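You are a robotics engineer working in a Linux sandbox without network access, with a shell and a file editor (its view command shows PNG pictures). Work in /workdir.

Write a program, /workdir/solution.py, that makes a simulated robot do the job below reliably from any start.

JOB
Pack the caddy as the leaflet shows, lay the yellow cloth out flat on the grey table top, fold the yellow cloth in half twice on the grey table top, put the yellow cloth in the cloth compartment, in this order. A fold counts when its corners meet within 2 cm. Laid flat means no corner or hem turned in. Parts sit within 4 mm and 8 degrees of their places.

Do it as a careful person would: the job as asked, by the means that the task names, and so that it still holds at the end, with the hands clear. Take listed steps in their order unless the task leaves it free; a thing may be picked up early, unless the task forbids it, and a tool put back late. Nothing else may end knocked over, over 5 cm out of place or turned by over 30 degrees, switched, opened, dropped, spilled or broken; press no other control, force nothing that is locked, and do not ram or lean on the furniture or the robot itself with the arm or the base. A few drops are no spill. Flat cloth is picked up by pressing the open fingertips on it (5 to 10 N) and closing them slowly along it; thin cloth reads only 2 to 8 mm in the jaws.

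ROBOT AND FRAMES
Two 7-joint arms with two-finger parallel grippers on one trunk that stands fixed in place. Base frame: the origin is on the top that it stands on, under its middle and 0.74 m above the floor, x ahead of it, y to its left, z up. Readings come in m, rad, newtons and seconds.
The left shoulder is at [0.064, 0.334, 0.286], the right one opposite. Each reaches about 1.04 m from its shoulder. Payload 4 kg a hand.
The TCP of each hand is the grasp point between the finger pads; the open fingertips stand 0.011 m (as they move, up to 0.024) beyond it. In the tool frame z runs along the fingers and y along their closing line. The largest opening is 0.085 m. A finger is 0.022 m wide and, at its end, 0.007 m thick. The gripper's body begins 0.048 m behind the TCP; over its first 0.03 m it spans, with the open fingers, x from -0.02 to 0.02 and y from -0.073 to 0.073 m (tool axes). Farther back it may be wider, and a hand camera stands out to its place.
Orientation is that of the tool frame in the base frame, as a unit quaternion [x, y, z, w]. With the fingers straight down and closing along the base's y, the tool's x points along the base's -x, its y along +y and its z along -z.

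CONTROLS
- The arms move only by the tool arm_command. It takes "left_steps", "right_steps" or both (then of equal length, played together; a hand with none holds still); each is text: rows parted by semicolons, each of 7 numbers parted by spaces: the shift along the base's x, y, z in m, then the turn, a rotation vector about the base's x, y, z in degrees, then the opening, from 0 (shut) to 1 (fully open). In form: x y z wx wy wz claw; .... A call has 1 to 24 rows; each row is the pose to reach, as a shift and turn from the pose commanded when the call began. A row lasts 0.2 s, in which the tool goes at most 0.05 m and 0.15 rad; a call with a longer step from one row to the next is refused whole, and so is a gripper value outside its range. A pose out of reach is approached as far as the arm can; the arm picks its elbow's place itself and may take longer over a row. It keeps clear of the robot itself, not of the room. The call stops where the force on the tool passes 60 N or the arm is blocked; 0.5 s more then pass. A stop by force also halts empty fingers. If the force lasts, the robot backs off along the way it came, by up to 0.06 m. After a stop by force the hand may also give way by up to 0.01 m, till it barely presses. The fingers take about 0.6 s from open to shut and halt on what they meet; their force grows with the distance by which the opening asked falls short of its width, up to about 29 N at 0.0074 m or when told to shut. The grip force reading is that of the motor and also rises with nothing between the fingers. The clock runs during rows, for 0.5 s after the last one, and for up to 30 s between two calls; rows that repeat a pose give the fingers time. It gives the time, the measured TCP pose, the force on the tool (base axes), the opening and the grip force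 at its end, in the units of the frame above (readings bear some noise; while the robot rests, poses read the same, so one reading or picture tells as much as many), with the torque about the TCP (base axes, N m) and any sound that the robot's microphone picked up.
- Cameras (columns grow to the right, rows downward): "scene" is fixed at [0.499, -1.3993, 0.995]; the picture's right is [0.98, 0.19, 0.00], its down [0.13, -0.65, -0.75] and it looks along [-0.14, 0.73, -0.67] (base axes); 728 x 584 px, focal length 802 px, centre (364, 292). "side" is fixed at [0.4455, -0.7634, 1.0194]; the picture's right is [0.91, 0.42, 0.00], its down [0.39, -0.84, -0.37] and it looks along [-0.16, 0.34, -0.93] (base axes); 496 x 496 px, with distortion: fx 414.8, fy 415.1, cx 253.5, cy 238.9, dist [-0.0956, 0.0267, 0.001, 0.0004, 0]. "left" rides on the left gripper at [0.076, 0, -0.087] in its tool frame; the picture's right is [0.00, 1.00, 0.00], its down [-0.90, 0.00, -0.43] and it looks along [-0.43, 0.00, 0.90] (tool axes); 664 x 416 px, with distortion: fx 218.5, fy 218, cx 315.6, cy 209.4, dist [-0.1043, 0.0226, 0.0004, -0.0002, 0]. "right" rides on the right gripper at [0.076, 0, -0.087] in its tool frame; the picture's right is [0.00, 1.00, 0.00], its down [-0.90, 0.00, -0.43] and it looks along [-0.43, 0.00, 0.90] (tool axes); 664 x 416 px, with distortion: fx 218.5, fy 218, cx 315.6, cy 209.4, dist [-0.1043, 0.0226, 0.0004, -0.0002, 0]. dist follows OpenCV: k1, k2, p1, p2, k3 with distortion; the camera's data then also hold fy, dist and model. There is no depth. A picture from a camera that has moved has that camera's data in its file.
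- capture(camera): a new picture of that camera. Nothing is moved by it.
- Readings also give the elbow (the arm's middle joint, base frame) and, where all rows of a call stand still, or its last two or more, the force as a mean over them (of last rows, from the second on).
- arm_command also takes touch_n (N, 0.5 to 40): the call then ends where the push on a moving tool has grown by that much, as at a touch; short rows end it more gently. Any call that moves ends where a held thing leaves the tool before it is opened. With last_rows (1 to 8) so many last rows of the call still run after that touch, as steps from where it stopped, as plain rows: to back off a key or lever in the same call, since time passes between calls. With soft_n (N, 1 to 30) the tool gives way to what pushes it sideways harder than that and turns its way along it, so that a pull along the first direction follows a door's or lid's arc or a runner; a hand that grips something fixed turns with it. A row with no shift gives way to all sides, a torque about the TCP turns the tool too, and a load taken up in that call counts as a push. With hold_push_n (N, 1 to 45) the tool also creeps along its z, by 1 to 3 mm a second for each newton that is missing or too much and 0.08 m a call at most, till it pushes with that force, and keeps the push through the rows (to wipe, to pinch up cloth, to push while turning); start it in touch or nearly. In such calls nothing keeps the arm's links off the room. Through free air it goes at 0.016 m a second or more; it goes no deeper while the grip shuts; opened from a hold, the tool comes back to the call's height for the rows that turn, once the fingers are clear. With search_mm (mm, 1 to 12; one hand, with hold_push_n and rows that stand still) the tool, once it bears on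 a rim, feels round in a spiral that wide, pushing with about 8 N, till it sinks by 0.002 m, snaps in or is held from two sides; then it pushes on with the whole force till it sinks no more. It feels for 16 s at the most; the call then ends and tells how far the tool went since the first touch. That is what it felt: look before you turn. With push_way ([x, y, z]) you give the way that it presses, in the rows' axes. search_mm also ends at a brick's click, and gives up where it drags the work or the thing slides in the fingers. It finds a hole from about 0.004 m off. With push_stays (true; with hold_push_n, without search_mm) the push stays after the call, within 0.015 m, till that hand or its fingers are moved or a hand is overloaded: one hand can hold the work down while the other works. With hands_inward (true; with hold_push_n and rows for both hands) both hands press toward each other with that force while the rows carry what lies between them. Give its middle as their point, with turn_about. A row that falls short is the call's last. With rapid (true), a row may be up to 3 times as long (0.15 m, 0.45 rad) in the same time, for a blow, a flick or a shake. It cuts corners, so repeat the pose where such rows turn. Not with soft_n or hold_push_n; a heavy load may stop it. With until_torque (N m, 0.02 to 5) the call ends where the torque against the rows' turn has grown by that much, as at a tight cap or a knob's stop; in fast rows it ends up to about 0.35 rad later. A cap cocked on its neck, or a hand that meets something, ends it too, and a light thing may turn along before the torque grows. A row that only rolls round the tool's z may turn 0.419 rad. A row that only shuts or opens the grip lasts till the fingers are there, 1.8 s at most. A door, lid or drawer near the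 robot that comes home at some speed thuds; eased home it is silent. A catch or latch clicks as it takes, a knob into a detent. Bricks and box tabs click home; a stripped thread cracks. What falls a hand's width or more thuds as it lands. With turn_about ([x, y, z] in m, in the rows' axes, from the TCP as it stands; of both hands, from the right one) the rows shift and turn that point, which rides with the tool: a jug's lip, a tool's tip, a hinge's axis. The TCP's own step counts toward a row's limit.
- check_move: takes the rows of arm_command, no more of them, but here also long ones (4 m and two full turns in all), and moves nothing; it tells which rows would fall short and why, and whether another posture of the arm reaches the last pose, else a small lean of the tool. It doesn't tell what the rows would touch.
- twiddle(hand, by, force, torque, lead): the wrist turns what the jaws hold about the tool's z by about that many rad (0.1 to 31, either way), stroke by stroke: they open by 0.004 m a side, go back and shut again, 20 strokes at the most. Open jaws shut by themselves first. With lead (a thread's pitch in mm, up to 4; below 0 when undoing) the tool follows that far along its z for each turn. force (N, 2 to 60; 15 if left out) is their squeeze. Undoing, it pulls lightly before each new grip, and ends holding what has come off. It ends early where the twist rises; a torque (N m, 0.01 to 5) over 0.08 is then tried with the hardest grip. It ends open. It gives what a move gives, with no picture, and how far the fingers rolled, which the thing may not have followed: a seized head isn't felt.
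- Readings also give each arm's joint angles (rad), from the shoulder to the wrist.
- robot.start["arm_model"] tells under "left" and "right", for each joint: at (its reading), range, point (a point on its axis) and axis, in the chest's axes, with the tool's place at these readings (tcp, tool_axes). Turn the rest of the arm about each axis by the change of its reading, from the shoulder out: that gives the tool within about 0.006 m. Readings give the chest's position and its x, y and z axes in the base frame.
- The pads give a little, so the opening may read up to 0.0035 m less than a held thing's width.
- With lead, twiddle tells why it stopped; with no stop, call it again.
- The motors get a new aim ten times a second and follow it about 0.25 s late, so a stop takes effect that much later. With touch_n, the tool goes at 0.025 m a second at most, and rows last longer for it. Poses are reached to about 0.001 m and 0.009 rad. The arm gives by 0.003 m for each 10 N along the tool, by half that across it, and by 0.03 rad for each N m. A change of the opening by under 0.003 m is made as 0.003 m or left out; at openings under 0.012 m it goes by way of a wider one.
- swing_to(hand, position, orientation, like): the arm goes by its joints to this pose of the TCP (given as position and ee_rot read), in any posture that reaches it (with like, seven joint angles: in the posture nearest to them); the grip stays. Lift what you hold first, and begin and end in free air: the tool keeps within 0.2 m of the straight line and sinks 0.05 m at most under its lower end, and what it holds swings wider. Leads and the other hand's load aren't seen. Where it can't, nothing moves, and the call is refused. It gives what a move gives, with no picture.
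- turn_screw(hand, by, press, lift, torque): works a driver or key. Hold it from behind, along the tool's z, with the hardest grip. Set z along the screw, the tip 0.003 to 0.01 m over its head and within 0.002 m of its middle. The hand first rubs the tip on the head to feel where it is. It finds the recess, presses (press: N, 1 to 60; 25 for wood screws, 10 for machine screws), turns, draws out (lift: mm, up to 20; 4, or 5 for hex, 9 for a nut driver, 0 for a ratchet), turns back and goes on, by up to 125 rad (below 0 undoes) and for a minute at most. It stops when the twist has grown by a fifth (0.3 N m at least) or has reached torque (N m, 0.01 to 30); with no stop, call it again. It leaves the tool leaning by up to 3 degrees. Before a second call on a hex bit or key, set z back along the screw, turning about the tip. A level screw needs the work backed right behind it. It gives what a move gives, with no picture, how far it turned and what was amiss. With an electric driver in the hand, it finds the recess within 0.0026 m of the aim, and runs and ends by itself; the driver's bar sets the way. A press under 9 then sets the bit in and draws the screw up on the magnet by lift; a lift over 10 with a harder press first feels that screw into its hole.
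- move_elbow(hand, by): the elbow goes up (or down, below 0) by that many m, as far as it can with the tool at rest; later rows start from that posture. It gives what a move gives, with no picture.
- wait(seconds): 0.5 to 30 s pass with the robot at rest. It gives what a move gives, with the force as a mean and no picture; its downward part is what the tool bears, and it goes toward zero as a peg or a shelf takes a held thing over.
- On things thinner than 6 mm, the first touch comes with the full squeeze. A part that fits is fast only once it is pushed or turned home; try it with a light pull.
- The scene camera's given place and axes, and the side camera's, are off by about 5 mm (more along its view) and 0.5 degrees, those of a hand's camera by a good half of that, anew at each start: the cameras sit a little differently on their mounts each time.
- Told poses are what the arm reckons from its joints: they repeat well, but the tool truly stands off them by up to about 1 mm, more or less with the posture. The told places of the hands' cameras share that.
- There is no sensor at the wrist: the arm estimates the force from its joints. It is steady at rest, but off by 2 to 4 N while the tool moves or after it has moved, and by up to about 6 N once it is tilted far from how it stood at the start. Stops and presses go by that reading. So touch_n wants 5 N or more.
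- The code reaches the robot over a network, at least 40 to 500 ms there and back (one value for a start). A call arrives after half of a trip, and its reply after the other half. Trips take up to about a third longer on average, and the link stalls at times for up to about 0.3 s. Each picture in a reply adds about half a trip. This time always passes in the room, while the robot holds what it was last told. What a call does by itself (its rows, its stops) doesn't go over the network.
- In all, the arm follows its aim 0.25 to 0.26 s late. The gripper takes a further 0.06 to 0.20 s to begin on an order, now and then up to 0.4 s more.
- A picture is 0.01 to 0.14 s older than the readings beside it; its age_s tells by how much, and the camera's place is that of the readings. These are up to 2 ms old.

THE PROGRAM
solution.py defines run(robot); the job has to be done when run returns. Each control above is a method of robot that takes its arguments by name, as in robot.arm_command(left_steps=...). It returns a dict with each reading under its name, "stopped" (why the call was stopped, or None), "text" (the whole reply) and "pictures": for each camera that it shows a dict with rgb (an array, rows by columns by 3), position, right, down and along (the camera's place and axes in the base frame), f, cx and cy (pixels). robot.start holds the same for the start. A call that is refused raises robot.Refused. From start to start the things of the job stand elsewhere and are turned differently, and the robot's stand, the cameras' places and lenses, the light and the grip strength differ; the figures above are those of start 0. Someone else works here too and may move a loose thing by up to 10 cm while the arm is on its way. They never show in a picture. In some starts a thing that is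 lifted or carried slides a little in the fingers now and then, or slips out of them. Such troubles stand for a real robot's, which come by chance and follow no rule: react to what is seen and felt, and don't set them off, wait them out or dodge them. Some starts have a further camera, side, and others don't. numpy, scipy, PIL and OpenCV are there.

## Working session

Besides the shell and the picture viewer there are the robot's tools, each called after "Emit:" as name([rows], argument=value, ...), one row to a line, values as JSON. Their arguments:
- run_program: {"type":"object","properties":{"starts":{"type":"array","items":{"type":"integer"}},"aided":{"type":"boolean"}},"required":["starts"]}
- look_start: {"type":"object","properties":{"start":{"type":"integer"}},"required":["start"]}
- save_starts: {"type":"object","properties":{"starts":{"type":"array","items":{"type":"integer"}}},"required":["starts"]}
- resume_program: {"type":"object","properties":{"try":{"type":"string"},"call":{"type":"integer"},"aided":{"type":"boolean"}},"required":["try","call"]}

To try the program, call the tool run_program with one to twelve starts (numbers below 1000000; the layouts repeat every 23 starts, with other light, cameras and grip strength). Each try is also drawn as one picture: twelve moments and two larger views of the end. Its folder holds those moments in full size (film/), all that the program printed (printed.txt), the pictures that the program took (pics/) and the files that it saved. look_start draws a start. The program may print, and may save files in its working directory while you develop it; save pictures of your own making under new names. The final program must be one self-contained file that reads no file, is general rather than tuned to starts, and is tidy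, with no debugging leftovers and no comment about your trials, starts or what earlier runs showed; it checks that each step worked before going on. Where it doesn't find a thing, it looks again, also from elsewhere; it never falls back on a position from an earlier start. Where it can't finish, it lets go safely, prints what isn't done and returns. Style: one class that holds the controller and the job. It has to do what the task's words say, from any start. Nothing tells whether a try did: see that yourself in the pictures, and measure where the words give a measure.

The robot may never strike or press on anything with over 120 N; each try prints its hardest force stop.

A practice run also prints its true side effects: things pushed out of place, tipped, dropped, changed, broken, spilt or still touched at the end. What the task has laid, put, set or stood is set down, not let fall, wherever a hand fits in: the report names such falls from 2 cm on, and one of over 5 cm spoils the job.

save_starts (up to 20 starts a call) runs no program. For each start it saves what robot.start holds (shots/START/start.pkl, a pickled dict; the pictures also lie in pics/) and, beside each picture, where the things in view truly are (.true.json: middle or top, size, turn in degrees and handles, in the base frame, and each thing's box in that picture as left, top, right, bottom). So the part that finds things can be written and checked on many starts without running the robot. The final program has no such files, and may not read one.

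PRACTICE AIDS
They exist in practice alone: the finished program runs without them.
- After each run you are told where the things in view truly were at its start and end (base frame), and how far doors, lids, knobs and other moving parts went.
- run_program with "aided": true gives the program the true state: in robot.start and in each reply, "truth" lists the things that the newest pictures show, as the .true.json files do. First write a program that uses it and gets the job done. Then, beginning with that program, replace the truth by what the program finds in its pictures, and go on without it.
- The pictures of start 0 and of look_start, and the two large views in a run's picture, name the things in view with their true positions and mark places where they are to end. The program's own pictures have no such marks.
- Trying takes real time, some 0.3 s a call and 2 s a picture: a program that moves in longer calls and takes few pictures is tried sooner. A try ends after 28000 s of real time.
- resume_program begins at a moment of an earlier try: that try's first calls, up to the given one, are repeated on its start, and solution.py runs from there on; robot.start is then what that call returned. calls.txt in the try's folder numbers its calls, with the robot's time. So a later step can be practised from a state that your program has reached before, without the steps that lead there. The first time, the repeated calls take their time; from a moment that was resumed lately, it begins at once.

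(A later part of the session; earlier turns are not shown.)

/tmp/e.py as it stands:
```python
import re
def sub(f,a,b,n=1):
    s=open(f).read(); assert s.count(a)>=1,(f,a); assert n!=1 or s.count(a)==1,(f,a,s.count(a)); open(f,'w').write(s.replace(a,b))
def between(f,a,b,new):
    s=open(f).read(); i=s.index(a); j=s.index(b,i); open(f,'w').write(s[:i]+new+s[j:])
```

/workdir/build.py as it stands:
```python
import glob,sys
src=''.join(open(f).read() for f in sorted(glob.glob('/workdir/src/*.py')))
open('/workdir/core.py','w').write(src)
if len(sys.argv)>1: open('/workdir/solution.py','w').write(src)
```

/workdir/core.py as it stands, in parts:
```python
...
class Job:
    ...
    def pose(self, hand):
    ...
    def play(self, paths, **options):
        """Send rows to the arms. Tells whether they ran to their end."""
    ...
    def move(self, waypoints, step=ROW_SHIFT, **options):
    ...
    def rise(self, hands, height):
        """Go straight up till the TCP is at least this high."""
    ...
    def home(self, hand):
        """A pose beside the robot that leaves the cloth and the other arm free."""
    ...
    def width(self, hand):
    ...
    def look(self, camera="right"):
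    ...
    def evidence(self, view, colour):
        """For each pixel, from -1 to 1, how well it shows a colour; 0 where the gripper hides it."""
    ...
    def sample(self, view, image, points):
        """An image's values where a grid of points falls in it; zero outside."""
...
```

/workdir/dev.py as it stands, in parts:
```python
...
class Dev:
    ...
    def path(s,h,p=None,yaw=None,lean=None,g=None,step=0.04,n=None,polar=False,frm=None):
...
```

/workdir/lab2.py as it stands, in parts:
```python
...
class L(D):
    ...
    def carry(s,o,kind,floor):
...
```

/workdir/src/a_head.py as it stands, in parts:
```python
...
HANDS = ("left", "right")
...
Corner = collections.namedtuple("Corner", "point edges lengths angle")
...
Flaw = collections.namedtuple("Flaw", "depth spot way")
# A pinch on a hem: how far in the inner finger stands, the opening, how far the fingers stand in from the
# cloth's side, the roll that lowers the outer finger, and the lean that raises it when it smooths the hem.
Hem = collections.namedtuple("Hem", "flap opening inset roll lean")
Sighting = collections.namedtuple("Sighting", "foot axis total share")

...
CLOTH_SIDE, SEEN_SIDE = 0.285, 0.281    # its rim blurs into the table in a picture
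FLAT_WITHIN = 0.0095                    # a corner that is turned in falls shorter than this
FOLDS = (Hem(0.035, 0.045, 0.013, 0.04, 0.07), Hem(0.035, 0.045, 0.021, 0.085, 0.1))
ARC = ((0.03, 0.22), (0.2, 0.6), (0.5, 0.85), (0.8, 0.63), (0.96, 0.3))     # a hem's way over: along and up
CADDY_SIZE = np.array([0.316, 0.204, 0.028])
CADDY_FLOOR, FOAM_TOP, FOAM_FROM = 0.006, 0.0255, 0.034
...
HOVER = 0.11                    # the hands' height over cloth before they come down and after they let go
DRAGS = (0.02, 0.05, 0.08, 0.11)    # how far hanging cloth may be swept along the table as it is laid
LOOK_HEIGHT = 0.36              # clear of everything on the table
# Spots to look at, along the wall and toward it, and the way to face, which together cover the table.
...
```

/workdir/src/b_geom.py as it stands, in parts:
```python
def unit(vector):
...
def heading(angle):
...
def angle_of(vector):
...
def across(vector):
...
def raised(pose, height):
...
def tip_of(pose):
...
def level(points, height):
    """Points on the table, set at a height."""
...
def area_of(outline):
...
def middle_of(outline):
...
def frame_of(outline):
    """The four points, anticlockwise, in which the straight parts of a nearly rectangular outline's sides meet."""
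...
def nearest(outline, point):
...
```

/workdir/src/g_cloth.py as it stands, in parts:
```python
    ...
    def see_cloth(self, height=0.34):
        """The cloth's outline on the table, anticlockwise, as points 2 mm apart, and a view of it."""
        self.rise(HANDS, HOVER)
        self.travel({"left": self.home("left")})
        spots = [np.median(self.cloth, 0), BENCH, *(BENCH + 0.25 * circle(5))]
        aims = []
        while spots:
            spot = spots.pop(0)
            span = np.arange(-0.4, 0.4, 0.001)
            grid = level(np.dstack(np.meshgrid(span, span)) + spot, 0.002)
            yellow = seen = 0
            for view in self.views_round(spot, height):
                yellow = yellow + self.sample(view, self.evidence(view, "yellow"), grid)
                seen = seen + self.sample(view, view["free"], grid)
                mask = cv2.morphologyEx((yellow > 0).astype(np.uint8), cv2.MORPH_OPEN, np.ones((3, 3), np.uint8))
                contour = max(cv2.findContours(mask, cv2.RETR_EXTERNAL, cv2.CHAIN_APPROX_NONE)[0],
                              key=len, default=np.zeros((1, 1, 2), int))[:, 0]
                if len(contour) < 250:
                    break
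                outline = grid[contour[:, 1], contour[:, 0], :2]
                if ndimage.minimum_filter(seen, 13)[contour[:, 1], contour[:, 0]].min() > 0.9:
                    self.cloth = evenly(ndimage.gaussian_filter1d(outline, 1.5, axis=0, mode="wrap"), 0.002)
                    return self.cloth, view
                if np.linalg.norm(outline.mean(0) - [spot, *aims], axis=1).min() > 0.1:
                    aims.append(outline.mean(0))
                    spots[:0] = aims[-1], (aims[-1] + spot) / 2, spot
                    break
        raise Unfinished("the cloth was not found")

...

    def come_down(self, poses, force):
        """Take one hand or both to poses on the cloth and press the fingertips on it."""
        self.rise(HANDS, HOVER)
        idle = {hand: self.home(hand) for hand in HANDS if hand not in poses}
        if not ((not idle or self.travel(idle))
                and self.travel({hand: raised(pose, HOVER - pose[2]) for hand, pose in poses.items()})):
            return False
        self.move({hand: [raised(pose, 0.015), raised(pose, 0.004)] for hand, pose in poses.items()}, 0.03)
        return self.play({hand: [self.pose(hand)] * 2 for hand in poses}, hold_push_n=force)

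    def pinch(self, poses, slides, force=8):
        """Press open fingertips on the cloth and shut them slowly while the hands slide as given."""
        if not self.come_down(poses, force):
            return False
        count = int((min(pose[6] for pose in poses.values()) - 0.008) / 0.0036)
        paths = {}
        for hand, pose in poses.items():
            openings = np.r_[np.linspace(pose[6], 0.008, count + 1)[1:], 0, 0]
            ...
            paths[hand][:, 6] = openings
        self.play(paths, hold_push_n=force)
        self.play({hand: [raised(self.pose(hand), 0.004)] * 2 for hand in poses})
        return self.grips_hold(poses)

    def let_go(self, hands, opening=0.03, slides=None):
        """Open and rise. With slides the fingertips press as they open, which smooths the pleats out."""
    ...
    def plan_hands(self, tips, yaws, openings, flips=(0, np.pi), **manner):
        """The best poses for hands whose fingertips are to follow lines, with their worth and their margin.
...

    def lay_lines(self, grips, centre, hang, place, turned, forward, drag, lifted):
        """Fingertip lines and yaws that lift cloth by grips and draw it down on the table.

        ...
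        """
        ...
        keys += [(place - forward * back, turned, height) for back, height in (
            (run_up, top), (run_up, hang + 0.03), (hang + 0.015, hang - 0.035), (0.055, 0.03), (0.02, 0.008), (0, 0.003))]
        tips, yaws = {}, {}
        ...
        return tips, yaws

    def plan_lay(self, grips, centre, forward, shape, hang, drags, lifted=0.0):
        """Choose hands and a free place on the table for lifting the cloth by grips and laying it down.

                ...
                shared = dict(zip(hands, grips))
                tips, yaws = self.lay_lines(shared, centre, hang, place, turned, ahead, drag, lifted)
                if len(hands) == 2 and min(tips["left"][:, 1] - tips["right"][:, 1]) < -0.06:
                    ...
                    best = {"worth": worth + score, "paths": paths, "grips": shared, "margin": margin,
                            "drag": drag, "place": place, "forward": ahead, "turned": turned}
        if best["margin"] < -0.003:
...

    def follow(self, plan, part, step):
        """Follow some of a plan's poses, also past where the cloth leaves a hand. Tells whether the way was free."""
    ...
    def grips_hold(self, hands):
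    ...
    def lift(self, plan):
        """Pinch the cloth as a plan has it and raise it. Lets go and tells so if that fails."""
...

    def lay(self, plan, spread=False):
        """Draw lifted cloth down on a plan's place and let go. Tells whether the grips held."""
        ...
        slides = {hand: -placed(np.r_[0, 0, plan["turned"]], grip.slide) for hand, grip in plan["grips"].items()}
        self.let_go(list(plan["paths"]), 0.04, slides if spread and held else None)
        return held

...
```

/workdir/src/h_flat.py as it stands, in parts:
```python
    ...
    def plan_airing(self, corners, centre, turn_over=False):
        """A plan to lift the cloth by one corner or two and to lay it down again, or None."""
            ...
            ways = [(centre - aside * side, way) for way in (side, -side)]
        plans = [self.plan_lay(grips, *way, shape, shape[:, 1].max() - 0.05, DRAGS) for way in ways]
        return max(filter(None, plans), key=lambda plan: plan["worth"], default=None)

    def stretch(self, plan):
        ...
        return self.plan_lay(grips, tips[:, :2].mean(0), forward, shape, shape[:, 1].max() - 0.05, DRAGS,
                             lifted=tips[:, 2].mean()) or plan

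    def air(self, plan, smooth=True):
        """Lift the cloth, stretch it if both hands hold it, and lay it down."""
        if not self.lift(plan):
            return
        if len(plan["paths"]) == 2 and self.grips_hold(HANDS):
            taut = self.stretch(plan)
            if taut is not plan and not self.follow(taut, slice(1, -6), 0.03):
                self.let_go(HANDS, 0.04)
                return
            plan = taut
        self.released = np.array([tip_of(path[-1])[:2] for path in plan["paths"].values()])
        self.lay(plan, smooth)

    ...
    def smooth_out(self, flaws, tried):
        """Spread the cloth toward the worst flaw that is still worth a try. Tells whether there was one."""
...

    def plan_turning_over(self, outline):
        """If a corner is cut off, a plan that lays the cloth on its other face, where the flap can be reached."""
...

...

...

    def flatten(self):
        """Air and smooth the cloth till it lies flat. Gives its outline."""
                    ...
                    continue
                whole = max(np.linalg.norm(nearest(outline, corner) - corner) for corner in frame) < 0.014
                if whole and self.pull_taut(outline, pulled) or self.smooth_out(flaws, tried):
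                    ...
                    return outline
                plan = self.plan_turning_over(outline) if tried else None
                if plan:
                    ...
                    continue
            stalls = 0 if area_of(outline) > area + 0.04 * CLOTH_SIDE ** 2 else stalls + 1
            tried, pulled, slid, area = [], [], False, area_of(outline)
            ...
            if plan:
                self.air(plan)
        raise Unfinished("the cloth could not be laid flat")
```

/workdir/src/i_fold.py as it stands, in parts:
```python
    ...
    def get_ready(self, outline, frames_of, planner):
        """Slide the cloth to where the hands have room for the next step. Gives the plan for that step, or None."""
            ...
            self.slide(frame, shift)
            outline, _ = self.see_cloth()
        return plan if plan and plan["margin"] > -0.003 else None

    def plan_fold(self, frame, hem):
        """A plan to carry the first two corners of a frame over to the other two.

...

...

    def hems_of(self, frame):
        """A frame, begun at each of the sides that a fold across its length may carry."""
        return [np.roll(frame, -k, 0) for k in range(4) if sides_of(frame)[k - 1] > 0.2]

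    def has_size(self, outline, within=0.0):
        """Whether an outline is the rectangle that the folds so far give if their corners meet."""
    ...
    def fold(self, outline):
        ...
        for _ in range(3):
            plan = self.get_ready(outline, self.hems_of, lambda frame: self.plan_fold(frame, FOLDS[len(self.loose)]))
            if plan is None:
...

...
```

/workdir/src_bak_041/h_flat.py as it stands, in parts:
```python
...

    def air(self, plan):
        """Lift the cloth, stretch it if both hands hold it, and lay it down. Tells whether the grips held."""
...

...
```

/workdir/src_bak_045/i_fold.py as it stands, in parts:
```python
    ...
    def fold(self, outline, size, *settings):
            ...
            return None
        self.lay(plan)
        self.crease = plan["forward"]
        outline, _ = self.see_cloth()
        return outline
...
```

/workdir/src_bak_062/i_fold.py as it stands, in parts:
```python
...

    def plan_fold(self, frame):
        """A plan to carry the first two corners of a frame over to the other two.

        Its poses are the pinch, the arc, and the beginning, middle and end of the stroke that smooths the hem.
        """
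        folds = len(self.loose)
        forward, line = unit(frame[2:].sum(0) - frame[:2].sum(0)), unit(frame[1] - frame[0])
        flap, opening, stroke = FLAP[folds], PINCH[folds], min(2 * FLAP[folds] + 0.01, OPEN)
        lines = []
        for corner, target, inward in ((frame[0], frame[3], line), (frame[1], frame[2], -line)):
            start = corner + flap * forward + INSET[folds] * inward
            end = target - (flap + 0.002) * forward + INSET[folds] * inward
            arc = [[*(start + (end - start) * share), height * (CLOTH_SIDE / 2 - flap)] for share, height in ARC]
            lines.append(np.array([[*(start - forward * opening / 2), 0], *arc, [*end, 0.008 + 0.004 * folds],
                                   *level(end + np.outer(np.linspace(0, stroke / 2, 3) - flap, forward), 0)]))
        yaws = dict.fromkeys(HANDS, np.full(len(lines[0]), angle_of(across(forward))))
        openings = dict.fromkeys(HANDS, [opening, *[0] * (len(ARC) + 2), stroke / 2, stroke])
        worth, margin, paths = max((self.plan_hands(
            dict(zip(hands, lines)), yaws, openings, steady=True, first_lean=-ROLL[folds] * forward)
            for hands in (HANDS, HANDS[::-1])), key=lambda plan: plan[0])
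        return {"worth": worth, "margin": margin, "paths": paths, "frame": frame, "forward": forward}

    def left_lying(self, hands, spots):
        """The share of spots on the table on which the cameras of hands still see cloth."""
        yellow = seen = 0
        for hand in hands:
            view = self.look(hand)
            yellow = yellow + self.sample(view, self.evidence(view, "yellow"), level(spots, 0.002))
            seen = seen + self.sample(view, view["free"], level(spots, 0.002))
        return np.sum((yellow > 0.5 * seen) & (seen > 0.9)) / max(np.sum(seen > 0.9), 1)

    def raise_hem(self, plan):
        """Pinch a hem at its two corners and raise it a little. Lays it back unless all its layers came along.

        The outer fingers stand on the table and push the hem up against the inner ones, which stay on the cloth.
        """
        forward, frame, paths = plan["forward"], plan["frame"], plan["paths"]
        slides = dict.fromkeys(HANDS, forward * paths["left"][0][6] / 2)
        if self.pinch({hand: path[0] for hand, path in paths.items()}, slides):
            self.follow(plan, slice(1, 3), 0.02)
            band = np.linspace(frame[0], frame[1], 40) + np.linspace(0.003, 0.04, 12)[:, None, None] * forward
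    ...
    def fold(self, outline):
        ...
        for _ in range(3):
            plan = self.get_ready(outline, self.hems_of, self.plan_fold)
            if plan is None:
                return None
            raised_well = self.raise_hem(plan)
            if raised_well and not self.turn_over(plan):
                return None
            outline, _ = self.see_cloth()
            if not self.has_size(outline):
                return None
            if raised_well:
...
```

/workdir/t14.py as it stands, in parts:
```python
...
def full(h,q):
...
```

```bash
cd /workdir; cp -r src src_bak_075; cat > /tmp/e2.py <<'EOF'
exec(open('/tmp/e.py').read())
between('src/a_head.py',"# A pinch on a hem:","Sighting =","")
between('src/a_head.py',"FOLDS = (","CADDY_SIZE",'''FOLD_OPENING, FOLD_INSETS, FOLD_LEAN = 0.039, (0.014, 0.018), 0.3
# The way of the cloth's middle line as it is lifted and swept down: ahead, up, and the share of the hands' lean.
SWEEP = np.array([(0, 0, 0), (0, 0.03, 0), (0, 0.145, 0), (-0.1, 0.145, 1), (0, 0.095, 1),
                  (0.08, 0.028, 1), (0.115, 0.014, 1), (0.13, 0.009, 1)])
''')
between('src/i_fold.py',"    def plan_fold","    def hems_of",'''    def plan_fold(self, frame):
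        """A plan to lift the cloth by the line between a frame's first two corners and the others, and to lay it down doubled.

        Leaning the hands as they sweep it down keeps the upper half from sliding past the lower one.
        """
        forward, line = unit(frame[2:].sum(0) - frame[:2].sum(0)), unit(frame[1] + frame[2] - frame[0] - frame[3])
        insets = FOLD_INSETS[len(self.loose)] - 0.002 * (SWEEP[:, 1] > 0.1).cumsum().clip(0, 1)
        lines = [np.c_[ends.mean(0) + np.outer(insets, inward) + np.outer(SWEEP[:, 0], forward), SWEEP[:, 1]]
                 for ends, inward in ((frame[[0, 3]], line), (frame[[1, 2]], -line))]
        yaws = dict.fromkeys(HANDS, np.full(len(SWEEP), angle_of(across(forward))))
        openings = dict.fromkeys(HANDS, FOLD_OPENING)
        worth, margin, paths = max((self.plan_hands(
            dict(zip(hands, lines)), yaws, openings, steady=True, leans=np.outer(FOLD_LEAN * SWEEP[:, 2], forward))
            for hands in (HANDS, HANDS[::-1])), key=lambda plan: plan[0])
        return {"worth": worth, "margin": margin, "paths": paths, "frame": frame, "forward": forward}

    def halves(self, hand, forward):
        """How far the cloth reaches on the table behind and ahead of a hand that has raised its middle."""
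        along, aside = np.arange(-0.17, 0.1701, 0.001), np.arange(-0.02, 0.0201, 0.002)
        spots = tip_of(self.pose(hand))[:2] + along[:, None, None] * forward + aside[:, None] * across(forward)
        view = self.look(hand)
        covered = along[np.sum(self.sample(view, self.evidence(view, "yellow"), level(spots, 0.002)) > 0, 1) > 3]
        return -covered.min(initial=0), covered.max(initial=0)

    def raise_middle(self, plan):
        """Pinch the ends of the cloth's middle line and raise them, till all layers come along in even halves.

        A pleat that stays wide in the jaws lets the lower layer slip. Tells whether the hands hold the cloth well.
        """
        forward, paths, hands = plan["forward"], plan["paths"], HANDS
        for _ in range(5):
            self.pinch({hand: paths[hand][0] for hand in hands}, dict.fromkeys(hands, np.zeros(2)))
            self.follow(plan, slice(1, 2), 0.02)
            faults = {}
            for hand in hands:
                behind, ahead = self.halves(hand, forward)
                if not 0.0006 < self.width(hand) < 0.006 or abs(ahead - behind) > 0.018 or ahead + behind > 0.24:
                    faults[hand] = np.clip((ahead - behind) / 4, -0.006, 0.006)
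            if not faults:
                return True
            self.move({hand: raised(path[1], 0.004 - SWEEP[1, 1]) for hand, path in paths.items()}, 0.02)
            hands = list(faults)
            self.let_go(hands, FOLD_OPENING, dict.fromkeys(hands, np.zeros(2)))
            for hand, shift in faults.items():
                paths[hand][:, :2] += shift * forward
        hands = [hand for hand in HANDS if hand not in hands]
        if hands:
            self.let_go(hands, FOLD_OPENING, dict.fromkeys(hands, np.zeros(2)))
        return False

    def sweep_down(self, plan):
        """Lift the cloth till its halves hang side by side, and lay them down. Tells whether the grips held."""
        forward = plan["forward"]
        held = self.follow(plan, slice(2, None), 0.02) and self.grips_hold(HANDS)
        self.move({hand: [self.pose(hand) + np.r_[ahead * forward, up, 0, 0, 0, gap] for ahead, up, gap in (
            (0.005, 0, 0.01), (0.01, 0, 0.02), (0.01, 0, 0.02), (0.018, 0.015, 0.02), (0.028, 0.03, 0.02))] for hand in HANDS})
        self.cloth = (plan["frame"].mean(0) + forward * CLOTH_SIDE / 4)[None]
        return held

''')
sub('src/i_fold.py','''"""A frame, begun at each of the sides that a fold across its length may carry."""''','''"""A frame, begun at each of the sides that a fold across its length may run along."""''')
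between('src/i_fold.py',"            plan = self.get_ready(outline, self.hems_of","            outline, _ = self.see_cloth()\n            if not self.has_size(outline):",'''            plan = self.get_ready(outline, self.hems_of, self.plan_fold)
            if plan is None:
                return None
            raised_well = self.raise_middle(plan)
            if raised_well:
                self.loose.append(-plan["forward"])
                if not self.sweep_down(plan):
                    return None
''')
# a hand that holds cloth stays while the other comes down
sub('src/g_cloth.py','''        self.rise(HANDS, HOVER)
        idle = {hand: self.home(hand) for hand in HANDS if hand not in poses}
''','''        free = [hand for hand in HANDS if hand in poses or hand not in staying]
        self.rise(free, HOVER)
        idle = {hand: self.home(hand) for hand in free if hand not in poses}
''')
sub('src/g_cloth.py','def come_down(self, poses, force):\n        """Take one hand or both to poses on the cloth and press the fingertips on it."""',
 'def come_down(self, poses, force, staying=()):\n        """Take hands to poses on the cloth and press the fingertips on it. An idle hand goes home unless it is to stay."""')
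sub('src/g_cloth.py',"def pinch(self, poses, slides, force=8):","def pinch(self, poses, slides, staying=()):")
sub('src/g_cloth.py',"        if not self.come_down(poses, force):\n            return False\n        count","        if not self.come_down(poses, PINCH_PUSH, staying):\n            return False\n        count")
sub('src/g_cloth.py',"        self.play(paths, hold_push_n=force)\n        self.play({hand: [raised","        self.play(paths, hold_push_n=PINCH_PUSH)\n        self.play({hand: [raised")
sub('src/a_head.py',"DRAGS = (","PINCH_PUSH = 8                  # newtons with which the fingertips press on cloth as they shut\nDRAGS = (")
sub('src/i_fold.py',"dict.fromkeys(hands, np.zeros(2)))\n            self.follow(plan, slice(1, 2)","dict.fromkeys(hands, np.zeros(2)), HANDS)\n            self.follow(plan, slice(1, 2)")
# turning over
sub('src/g_cloth.py',"def lay_lines(self, grips, centre, hang, place, turned, forward, drag, lifted):","def lay_lines(self, grips, centre, hang, place, turned, forward, drag, lifted, ending):")
sub('src/g_cloth.py',"(run_up, top), (run_up, hang + 0.03), (hang + 0.015, hang - 0.035), (0.055, 0.03), (0.02, 0.008), (0, 0.003))]","(run_up, top), (run_up, hang + 0.03), (hang + 0.015, hang - 0.035), *ending)]")
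sub('src/g_cloth.py',"def plan_lay(self, grips, centre, forward, shape, hang, drags, lifted=0.0):","def plan_lay(self, grips, centre, forward, shape, hang, drags, lifted=0.0, ending=LAID_OUT):")
sub('src/g_cloth.py',"turned, ahead, drag, lifted)","turned, ahead, drag, lifted, ending)")
sub('src/g_cloth.py','''"drag": drag, "place": place, "forward": ahead, "turned": turned}''','''"place": place, "forward": ahead, "turned": turned, "ending": ending}''')
sub('src/a_head.py',"LOOK_HEIGHT =",'''# How the hands end as they lay cloth down, back from its leading edge and up: laid out, or doubled back on it.
LAID_OUT, DOUBLED_BACK = ((0.055, 0.03), (0.02, 0.008), (0, 0.003)), ((0.065, 0.08), (0.12, 0.035), (0.145, 0.006))
LOOK_HEIGHT =''')
sub('src/g_cloth.py',"def lay(self, plan, spread=False):","def lay(self, plan):")
sub('src/g_cloth.py',"slides if spread and held else None","slides if held else None")
sub('src/h_flat.py',"def air(self, plan, smooth=True):","def air(self, plan):")
sub('src/h_flat.py',"self.lay(plan, smooth)","self.lay(plan)")
sub('src/h_flat.py',"lifted=tips[:, 2].mean()) or plan","tips[:, 2].mean(), plan[\"ending\"]) or plan")
sub('src/h_flat.py',"        plans = [self.plan_lay(grips, *way, shape, shape[:, 1].max() - 0.05, DRAGS) for way in ways]",
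 "        plans = [self.plan_lay(grips, *way, shape, shape[:, 1].max() - 0.05, DRAGS,\n                               ending=DOUBLED_BACK if turn_over else LAID_OUT) for way in ways]")
between('src/h_flat.py',"    def plan_turning_over","    def flatten",'''    def corner_flaws(self, outline):
        """The corners of an outline's frame, each with how far the outline falls short of it."""
        frame = frame_of(outline)
        return [Flaw(np.linalg.norm(nearest(outline, corner) - corner), corner,
                     unit(unit(corner - frame[index - 1]) + unit(corner - frame[index - 3])))
                for index, corner in enumerate(frame)]

    def plan_airing_by(self, outline, ends, turn_over=False):
        """A plan to air the cloth by two corners of its frame, or None."""
        corners = [Corner(end.spot - end.way * min(end.depth, 0.01), heading(angle_of(-end.way) + np.pi / 4 * np.array([-1, 1])).T,
                          np.zeros(2), np.pi / 2) for end in ends]
        return self.plan_airing(corners, middle_of(outline), turn_over)

    def free_corner(self, outline):
        """If a corner is tucked under, turn its side of the cloth over, wipe the flap open and air the cloth by that side.

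        Tells whether there was such a corner.
        """
        ends = self.corner_flaws(outline)
        worst = np.argmax([end.depth for end in ends])
        sides = [[ends[worst - 2], ends[(worst + step) % 4]] for step in (1, -1)]
        plans = (self.plan_airing_by(outline, side, True) for side in sorted(sides, key=lambda side: side[1].depth))
        plan = ends[worst].depth > 0.01 and next(filter(None, plans), None)
        if not plan:
            return False
        self.air(plan)
        tried = []
        while True:
            outline, _ = self.see_cloth()
            ends = sorted(self.corner_flaws(outline), key=lambda end: -np.linalg.norm(self.released - end.spot, axis=1).min())
            if not 0.5 < area_of(outline) / CLOTH_SIDE ** 2 < 0.85 or len(self.released) < 2:
                return True
            ends = sorted(self.far_ends(ends), key=lambda end: -end.depth)
            if not self.smooth_out(ends, tried):
                break
        plan = self.plan_airing_by(outline, ends)
        if plan:
            self.air(plan)
        return True

''')
sub('src/h_flat.py','''            ends = sorted(self.corner_flaws(outline), key=lambda end: -np.linalg.norm(self.released - end.spot, axis=1).min())
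            if not 0.5 < area_of(outline) / CLOTH_SIDE ** 2 < 0.85 or len(self.released) < 2:
                return True
            ends = sorted(self.far_ends(ends), key=lambda end: -end.depth)
''','''            if not 0.5 < area_of(outline) / CLOTH_SIDE ** 2 < 0.85:
                return True
            ends = sorted(self.corner_flaws(outline), key=lambda end: end.spot @ forward)[:2]
            ends.sort(key=lambda end: -end.depth)
''')
sub('src/h_flat.py','''        self.air(plan)
        tried = []
        while True:''','''        forward, tried = self.air(plan), []
        while True:''')
sub('src/h_flat.py','''"""Lift the cloth, stretch it if both hands hold it, and lay it down."""
        if not self.lift(plan):
            return
        if len''','''"""Lift the cloth, stretch it if both hands hold it, and lay it down. Gives the direction in which it was drawn."""
        if not self.lift(plan):
            return plan["forward"]
        if len''')
sub('src/h_flat.py','''                self.let_go(HANDS, 0.04)
                return
''','''                self.let_go(HANDS, 0.04)
                return plan["forward"]
''')
sub('src/h_flat.py',"        self.lay(plan)\n","        self.lay(plan)\n        return plan[\"forward\"]\n")
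between('src/h_flat.py',"                plan = self.plan_turning_over","            stalls = 0 if",'''                if tried and self.free_corner(outline):
                    tried, pulled, slid = [], [], False
                    continue
''')
sub('src/h_flat.py',"whole = max(np.linalg.norm(nearest(outline, corner) - corner) for corner in frame) < 0.014","whole = max(end.depth for end in self.corner_flaws(outline)) < 0.014")
EOF
python3 /tmp/e2.py && python3 build.py; grep -n "def smooth_out" -A16 src/h_flat.py; grep -n "drag\"\]" -r src
```

```text
145:    def smooth_out(self, flaws, tried):
146-        """Spread the cloth toward the worst flaw that is still worth a try. Tells whether there was one."""
147-        for flaw in flaws:
148-            before = [earlier.depth for earlier in tried if earlier.way @ flaw.way > 0.9]
149-            spent = before and (len(before) > 2 or flaw.depth < FLAT_WITHIN or flaw.depth > before[-1] - 0.002)
150-            if flaw.depth < 0.007 or len(tried) > 6 or spent and flaw.depth > 0.013:
151-                break
152-            plan = not spent and self.plan_spread(flaw.spot - flaw.way * min(2 * flaw.depth + 0.022, 0.075), flaw.way)
153-            if plan:
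154-                tried.append(flaw)
155-                self.spread(*plan)
156-                return True
157-        return False
158-
159-    def pull_taut(self, outline, pulled):
160-        """Press on the two corners that lie too near each other and draw them apart. Tells whether there were any."""
161-        frame = frame_of(outline)
```

```bash
cd /workdir; ls; wc -l src/*.py; cat src/a_head.py
```

```text
__pycache__
aid.py
build.py
ca.py
core.py
crop.py
dev.py
dry.py
dry_all.sh
dryrun.py
fake.py
fk.py
full.py
fv.py
hook3.py
hook5.py
hv.py
lab.py
lab2.py
lab3.py
lab4.py
lab5.py
m1.py
mont.py
off.py
pick.py
pics
pk.py
pv.py
q.bak
queue.txt
runs
shots
show.py
solution.py
src
src_bak_034
src_bak_035
src_bak_037
src_bak_041
src_bak_045
src_bak_061
src_bak_062
src_bak_063
src_bak_074
src_bak_075
start0
sv.py
t1.py
t10.py
t11.py
t12.py
t13.py
t14.py
t15.py
t16.py
t17.py
t18.py
t19.py
t2.py
t20.py
t21.py
t22.py
t23.py
t24.py
t25.py
t26.py
t27.py
t28.py
t3.py
t30.py
t31.py
t32.py
t33.py
t34.py
t35.py
t36.py
t37.py
t38.py
t4.py
t5.py
t6.py
t7.py
t8.py
t9.py
top.py
v
   107 src/a_head.py
   188 src/b_geom.py
   307 src/c_control.py
   106 src/d_sight.py
   154 src/e_room.py
   358 src/f_pack.py
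   188 src/f_parts.py
   263 src/g_cloth.py
   250 src/h_flat.py
   219 src/i_fold.py
     4 src/z_tail.py
  2144 total
"""Pack the optics caddy, lay the cloth out flat, fold it twice and stow it.

A pose is the array [x, y, z, yaw, lean_x, lean_y, opening] of a hand's TCP. At yaw 0 the fingers
point down and close along y, and the hand's camera looks ahead along x. The lean is the angle by
which the wrist is tipped away from the vertical, as a vector on the table.
"""
import collections
import itertools

import cv2
import numpy as np
from scipy import ndimage, optimize
from scipy.spatial.transform import Rotation

HANDS = ("left", "right")
OPEN = 0.085
UPPER_ARM, FOREARM, HAND_LENGTH = 0.42, 0.314, 0.31
TIP = 0.024                     # shut fingertips stand this far beyond the TCP
FINGER_WIDTH = 0.022
CAMERA_AT = np.array([0.076, 0, -0.087])     # a hand's camera in its tool frame
ROW_SHIFT, ROW_TURN, ROWS_A_CALL = 0.047, 0.14, 24

# The hand as balls in the tool frame: x, y, z, radius, growth of y with the opening.
HAND_BALLS = np.array(
    [(0, s * y, z, r, s * k) for s in (1, -1) for y, z, r, k in (
        (0.003, 0.008, 0.011, 0.5), (0.008, -0.015, 0.014, 0.5),
        (0.022, -0.04, 0.019, 0.33), (0.043, -0.068, 0.021, 0.1))]
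    + [(0, 0, -0.09, 0.04, 0), (0, 0, -0.135, 0.046, 0), (0, 0, -0.19, 0.046, 0),
       (0, 0, -0.25, 0.048, 0), (0, 0, -0.31, 0.062, 0), (-0.035, 0, -0.1, 0.028, 0),
       (0.075, 0, -0.1, 0.028, 0), (0.055, 0.02, -0.16, 0.032, 0),
       (0.055, -0.02, -0.16, 0.032, 0)])

# Colours, once the table is made neutral: hue and its tolerance in degrees, usual saturation.
COLOURS = {"red": (6, 10, 0.7), "orange": (23, 7, 0.66), "tan": (31, 7, 0.48),
           "yellow": (46, 10, 0.66), "green": (124, 25, 0.42), "teal": (177, 20, 0.36),
           "glass": (211, 10, 0.4), "blue": (223, 14, 0.52), "paper": (35, 25, 0.1)}

# A part has a hole in the caddy (x, y, radius), is held with the fingertips at a height where it
# has a width, and is made of turned pieces (from height, to height, their radii, colour).
Part = collections.namedtuple("Part", "hole tips width pieces radius height")
# A corner of the cloth's outline: its two edges' directions and straight lengths, and the angle between.
Corner = collections.namedtuple("Corner", "point edges lengths angle")
# A grip on cloth: the fingers' middle, their closing direction, their opening, the hand's slide as they shut.
Grip = collections.namedtuple("Grip", "point closing opening slide")
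# Where an outline falls short of a square: by how much, of which spot, and the direction outward.
Flaw = collections.namedtuple("Flaw", "depth spot way")
Sighting = collections.namedtuple("Sighting", "foot axis total share")


def turned(hole, tips, width, *pieces):
    return Part(np.array(hole), tips, width, pieces,
                max(piece[3] for piece in pieces), pieces[-1][1])


# The leaflet's steps in their order.
PARTS = {
    "orange cover glass pot": turned(
        (0.1197, -0.0634, 0.0205), 0.0235, 0.041,
        (0, 0.0245, 0.02, 0.02, "white"), (0.0245, 0.036, 0.0205, 0.0205, "orange")),
    "blue cover glass pot": turned(
        (0.1197, -0.002, 0.0205), 0.0235, 0.041,
        (0, 0.025, 0.02, 0.02, "white"), (0.025, 0.036, 0.0205, 0.0205, "blue")),
    "magnifying loupe": turned(
        (0.0622, -0.0714, 0.019), 0.0305, 0.028,
        (0, 0.022, 0.0185, 0.0185, None), (0.022, 0.0285, 0.0185, 0.0185, "dark"),
        (0.0285, 0.044, 0.0132, 0.0132, "dark"), (0.044, 0.044, 0.011, 0.011, "glass")),
    "lens brush": turned(
        (0.0602, -0.0298, 0.0115), 0.025, 0.022,
        (0, 0.0405, 0.0104, 0.0104, "tan"), (0.0405, 0.048, 0.0065, 0.0065, "white"),
        (0.048, 0.0685, 0.0065, 0.0085, "dark"), (0.0685, 0.074, 0.0085, 0.0075, "dark")),
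    "swab tube": turned(
        (0.0602, 0.0168, 0.0145), 0.048, 0.0285,
        (0, 0.028, 0.014, 0.014, "white"), (0.028, 0.066, 0.013, 0.013, "green"),
        (0.066, 0.08, 0.014, 0.014, "green")),
    "lens cleaner bottle": turned(
        (0.0602, 0.0673, 0.0175), 0.036, 0.034,
        (0, 0.0223, 0.017, 0.017, "white"), (0.0223, 0.0528, 0.016, 0.016, "teal"),
        (0.0528, 0.062, 0.016, 0.016, "white"), (0.062, 0.088, 0.0095, 0.0095, "white")),
    "air blower": turned(
        (0.1177, 0.0614, 0.0225), 0.024, 0.048,
        (0, 0.015, 0.0208, 0.0228, "red"), (0.015, 0.033, 0.0228, 0.024, "red"),
        (0.033, 0.05, 0.024, 0.0215, "red"), (0.05, 0.0705, 0.0215, 0.008, "red"),
        (0.0705, 0.098, 0.0045, 0.0018, "dark")),
}
CLOTH_SIDE, SEEN_SIDE = 0.285, 0.281    # its rim blurs into the table in a picture
FLAT_WITHIN = 0.0095                    # a corner that is turned in falls shorter than this
FOLD_OPENING, FOLD_INSETS, FOLD_LEAN = 0.039, (0.014, 0.018), 0.3
# The way of the cloth's middle line as it is lifted and swept down: ahead, up, and the share of the hands' lean.
SWEEP = np.array([(0, 0, 0), (0, 0.03, 0), (0, 0.145, 0), (-0.1, 0.145, 1), (0, 0.095, 1),
                  (0.08, 0.028, 1), (0.115, 0.014, 1), (0.13, 0.009, 1)])
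CADDY_SIZE = np.array([0.316, 0.204, 0.028])
CADDY_FLOOR, FOAM_TOP, FOAM_FROM = 0.006, 0.0255, 0.034
BAY_MIDDLE, BAY_SIZE = np.array([-0.0615, 0]), np.array([0.184, 0.196])     # the cloth compartment
LEAFLET_SIZE, LEAFLET_LEAN = np.array([0.42, 0.193, 0.265]), np.radians(26)
WALL = (np.pi / 4, 0.44)         # the direction of the wall behind the table, and its distance
TABLE_FRONT = -0.24             # where the table's front edge is, in that direction
BENCH = np.array([0.22, 0.0])   # where both hands reach best
FOLD_SPOT = np.array([0.21, -0.06])     # where both hands can work side by side
UP, LEVEL_WAYS = np.eye(3)[2], np.eye(3)[:2]
HOVER = 0.11                    # the hands' height over cloth before they come down and after they let go
PINCH_PUSH = 8                  # newtons with which the fingertips press on cloth as they shut
DRAGS = (0.02, 0.05, 0.08, 0.11)    # how far hanging cloth may be swept along the table as it is laid
# How the hands end as they lay cloth down, back from its leading edge and up: laid out, or doubled back on it.
LAID_OUT, DOUBLED_BACK = ((0.055, 0.03), (0.02, 0.008), (0, 0.003)), ((0.065, 0.08), (0.12, 0.035), (0.145, 0.006))
LOOK_HEIGHT = 0.36              # clear of everything on the table
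# Spots to look at, along the wall and toward it, and the way to face, which together cover the table.
LOOKOUTS = ((0.62, -0.03, 90), (0.3, 0.12, 180), (0.8, -0.08, 120), (0.45, -0.12, 40), (0.7, 0.1, 330))
```

```bash
cd /workdir; cat src/i_fold.py src/z_tail.py
```

```text
    # ---- Folding and stowing ----

    def room_for(self, frames):
        """The least distance of the rims of frames from what stands on the table."""
        frames = np.asarray(frames)
        return self.distance(level(np.linspace(frames, np.roll(frames, 1, -2), 9), 0.0)).min()

    def slide(self, frame, shift, floor=0):
        """Press open fingers on the middle of the cloth and shift and turn it on the table."""
        count = 2 + int(np.linalg.norm(shift * (1, 1, 0.15)) / 0.012)
        track = np.r_[frame.mean(0), 0] + np.outer(np.linspace(0, 1, count), shift)
        longest = np.roll(frame, -sides_of(frame).argmax(), 0)
        _, margin, paths = max((self.plan_hands(
            {hand: level(track[:, :2], floor)}, {hand: track[:, 2] + angle_of(longest[1] - longest[0])},
            {hand: [OPEN] * count}, steady=True) for hand in HANDS), key=lambda plan: plan[0])
        (hand, path), = paths.items()
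        if margin > 0 and self.come_down({hand: path[0]}, 6):
            self.play({hand: path - path[0] + self.pose(hand)}, hold_push_n=6)
            self.cloth = track[-1:, :2]
            self.loose = [heading(angle_of(way) + shift[2]) for way in self.loose]

    def best_shift(self, frame, planner):
        """The worth of the best shift and turn of a frame for the step that a planner plans, and that shift."""
        def worth(shift):
            room = self.room_for([moved(frame, shift * share) for share in np.linspace(0.2, 1, 9)])
            return (planner(moved(frame, shift))["worth"] + min(room - 0.005, 0)
                    - 0.01 * np.linalg.norm(shift * (1, 1, 0.1)))

        turn = (np.pi - angle_of(frame[1] - frame[0])) % np.pi
        starts = [np.r_[FOLD_SPOT - frame.mean(0), angle] for angle in (turn, turn - np.pi) if abs(angle) < 2.2]
        return climb(worth, max([np.zeros(3), *starts], key=worth), (0.02, 0.02, 0.15), 2)[::-1]

    def get_ready(self, outline, frames_of, planner):
        """Slide the cloth to where the hands have room for the next step. Gives the plan for that step, or None."""
        for slides in range(4):
            frames = frames_of(close_frame_of(outline))
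            plan = max(map(planner, frames), key=lambda plan: plan["worth"], default=None)
            if plan is None or plan["worth"] > 0.006 or slides == 3 or slides and plan["margin"] > 0.005:
                break
            worth, shift, frame = max(((*self.best_shift(frame, planner), frame) for frame in frames),
                                      key=lambda option: option[0])
            if worth < plan["worth"] + 0.003:
                break
            self.slide(frame, shift)
            outline, _ = self.see_cloth()
        return plan if plan and plan["margin"] > -0.003 else None

    def plan_fold(self, frame):
        """A plan to lift the cloth by the line between a frame's first two corners and the others, and to lay it down doubled.

        Leaning the hands as they sweep it down keeps the upper half from sliding past the lower one.
        """
        forward, line = unit(frame[2:].sum(0) - frame[:2].sum(0)), unit(frame[1] + frame[2] - frame[0] - frame[3])
        insets = FOLD_INSETS[len(self.loose)] - 0.002 * (SWEEP[:, 1] > 0.1).cumsum().clip(0, 1)
        lines = [np.c_[ends.mean(0) + np.outer(insets, inward) + np.outer(SWEEP[:, 0], forward), SWEEP[:, 1]]
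                 for ends, inward in ((frame[[0, 3]], line), (frame[[1, 2]], -line))]
        yaws = dict.fromkeys(HANDS, np.full(len(SWEEP), angle_of(across(forward))))
        openings = dict.fromkeys(HANDS, FOLD_OPENING)
        worth, margin, paths = max((self.plan_hands(
            dict(zip(hands, lines)), yaws, openings, steady=True, leans=np.outer(FOLD_LEAN * SWEEP[:, 2], forward))
            for hands in (HANDS, HANDS[::-1])), key=lambda plan: plan[0])
        return {"worth": worth, "margin": margin, "paths": paths, "frame": frame, "forward": forward}

    def halves(self, hand, forward):
        """How far the cloth reaches on the table behind and ahead of a hand that has raised its middle."""
        along, aside = np.arange(-0.17, 0.1701, 0.001), np.arange(-0.02, 0.0201, 0.002)
        spots = tip_of(self.pose(hand))[:2] + along[:, None, None] * forward + aside[:, None] * across(forward)
        view = self.look(hand)
        covered = along[np.sum(self.sample(view, self.evidence(view, "yellow"), level(spots, 0.002)) > 0, 1) > 3]
        return -covered.min(initial=0), covered.max(initial=0)

    def raise_middle(self, plan):
        """Pinch the ends of the cloth's middle line and raise them, till all layers come along in even halves.

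        A pleat that stays wide in the jaws lets the lower layer slip. Tells whether the hands hold the cloth well.
        """
        forward, paths, hands = plan["forward"], plan["paths"], HANDS
        for _ in range(5):
            self.pinch({hand: paths[hand][0] for hand in hands}, dict.fromkeys(hands, np.zeros(2)), HANDS)
            self.follow(plan, slice(1, 2), 0.02)
            faults = {}
            for hand in hands:
                behind, ahead = self.halves(hand, forward)
                if not 0.0006 < self.width(hand) < 0.006 or abs(ahead - behind) > 0.018 or ahead + behind > 0.24:
                    faults[hand] = np.clip((ahead - behind) / 4, -0.006, 0.006)
            if not faults:
                return True
            self.move({hand: raised(path[1], 0.004 - SWEEP[1, 1]) for hand, path in paths.items()}, 0.02)
            hands = list(faults)
            self.let_go(hands, FOLD_OPENING, dict.fromkeys(hands, np.zeros(2)))
            for hand, shift in faults.items():
                paths[hand][:, :2] += shift * forward
        hands = [hand for hand in HANDS if hand not in hands]
        if hands:
            self.let_go(hands, FOLD_OPENING, dict.fromkeys(hands, np.zeros(2)))
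        return False

    def sweep_down(self, plan):
        """Lift the cloth till its halves hang side by side, and lay them down. Tells whether the grips held."""
        forward = plan["forward"]
        held = self.follow(plan, slice(2, None), 0.02) and self.grips_hold(HANDS)
        self.move({hand: [self.pose(hand) + np.r_[ahead * forward, up, 0, 0, 0, gap] for ahead, up, gap in (
            (0.005, 0, 0.01), (0.01, 0, 0.02), (0.01, 0, 0.02), (0.018, 0.015, 0.02), (0.028, 0.03, 0.02))] for hand in HANDS})
        self.cloth = (plan["frame"].mean(0) + forward * CLOTH_SIDE / 4)[None]
        return held

    def hems_of(self, frame):
        """A frame, begun at each of the sides that a fold across its length may run along."""
        return [np.roll(frame, -k, 0) for k in range(4) if sides_of(frame)[k - 1] > 0.2]

    def has_size(self, outline, within=0.0):
        """Whether an outline is the rectangle that the folds so far give if their corners meet."""
        frame = close_frame_of(outline)
        sides = sides_of(frame)
        off = np.where(sides > 0.2, np.abs(sides - CLOTH_SIDE) - 0.012, np.abs(sides - CLOTH_SIDE / 2) - 0.007)
        return (np.sum(sides > 0.2) == 4 - 2 * len(self.loose) and off.max() < within
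                and area_of(outline) > (0.94 - 6 * within) * area_of(frame))

    def fold(self, outline):
        """Fold the cloth in half. Gives its new outline, or None if the fold came out badly."""
        for _ in range(3):
            plan = self.get_ready(outline, self.hems_of, self.plan_fold)
            if plan is None:
                return None
            raised_well = self.raise_middle(plan)
            if raised_well:
                self.loose.append(-plan["forward"])
                if not self.sweep_down(plan):
                    return None
            outline, _ = self.see_cloth()
            if not self.has_size(outline):
                return None
            if raised_well:
                return outline
        return None

    def from_loose_corner(self, frame):
        """The frame of the folded cloth, begun at the corner where its own four corners lie."""
        return [np.roll(frame, -np.argmax(frame @ np.sum(self.loose, 0)), 0)]

    def plan_stow(self, frame):
        """A plan to gather the first corner of the folded cloth, to lift it and to lay it into its compartment."""
        middle, bay = frame.mean(0), placed(self.caddy, BAY_MIDDLE)
        outward = unit(frame[0] - middle)
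        start = frame[0] - 0.03 * outward
        plans = []
        for quarter in range(4):
            ahead = heading(self.caddy[2] + np.pi / 4 + quarter * np.pi / 2)
            turn = (angle_of(ahead) - angle_of(outward) + np.pi) % (2 * np.pi) - np.pi
            end = bay + (np.linalg.norm(start - middle) - 0.005) * ahead
            keys = [(start, 0, 0), (start - 0.005 * outward, 0, 0.025), (start - 0.04 * outward, 0, 0.06),
                    (middle, 0, 0.12), (middle, 0, 0.22)]
            keys += [(middle + (end - 0.17 * ahead - middle) * share, turn * share, 0.22) for share in np.linspace(0, 1, 9)[1:]]
            keys += [(end - back * ahead, turn, CADDY_FLOOR + height)
                     for back, height in ((0.17, 0.18), (0.13, 0.125), (0.045, 0.035), (0, 0.01))]
            worth, margin, paths = self.plan_hands(
                {"right": np.array([[*spot, height] for spot, _, height in keys])},
                {"right": angle_of(outward) + np.array([key[1] for key in keys])}, {"right": OPEN}, upright=2)
            plans.append({"worth": worth, "margin": margin, "paths": paths, "frame": frame, "forward": ahead})
        return max(plans, key=lambda plan: plan["worth"])

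    def stow(self, outline):
        """Put the folded cloth into its compartment. Tells whether it lies there folded."""
        plan = self.get_ready(outline, self.from_loose_corner, self.plan_stow)
        if plan is None:
            return False
        frame, path, ahead = plan["frame"], plan["paths"]["right"], plan["forward"]
        if not self.pinch({"right": path[0]}, {"right": np.zeros(2)}):
            self.let_go(["right"], OPEN)
            return False
        self.follow(plan, slice(1, 3), 0.02)
        self.follow(plan, slice(3, -4), 0.03)
        self.follow(plan, slice(-4, None), 0.02)
        self.cloth = placed(self.caddy, BAY_MIDDLE)[None]
        self.loose = [heading(angle_of(ahead) + turn) for turn in (np.pi / 4, -np.pi / 4)]
        self.let_go(["right"], 0.024)
        for _ in range(3):
            outline, _ = self.see_cloth()
            if not self.has_size(outline, 0.007):
                break
            if from_box(np.abs(self.in_caddy(outline) - BAY_MIDDLE) - BAY_SIZE / 2).max() < -0.001:
                return True
            frame = frame_of(outline)
            turn = (self.caddy[2] - angle_of(frame[1] - frame[0]) + np.pi / 4) % (np.pi / 2) - np.pi / 4
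            self.slide(frame, np.r_[placed(self.caddy, BAY_MIDDLE) - frame.mean(0), turn], CADDY_FLOOR)
        return False

    # ---- The job ----

    def put_cloth_away(self):
        """Lay the cloth flat, fold it twice and stow it; after a step that came out badly, begin again."""
        for _ in range(10):
            self.loose = []
            outline = self.flatten()
            while outline is not None and len(self.loose) < 2:
                outline = self.fold(outline)
            if outline is not None and self.stow(outline):
                return
        raise Unfinished("the cloth could not be folded and stowed")

    def leave(self):
        """Set down what the hands hold and take them clear of the work."""
        if self.held:
            self.lose()
        self.move({hand: np.r_[self.pose(hand)[:6], max(self.opening[hand], 0.04)] for hand in HANDS})
        self.rise(HANDS, 0.2)
        self.go_home()

    def run(self):
        steps = [("look the table over", self.survey), ("pack the caddy", self.pack),
                 ("lay out, fold and stow the cloth", self.put_cloth_away)]
        try:
            while steps:
                steps[0][1]()
                steps.pop(0)
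        except Unfinished as trouble:
            print(f"Not done: {'; '.join(name for name, _ in steps)} ({trouble}).")
        self.leave()


def run(robot):
    Job(robot).run()
```

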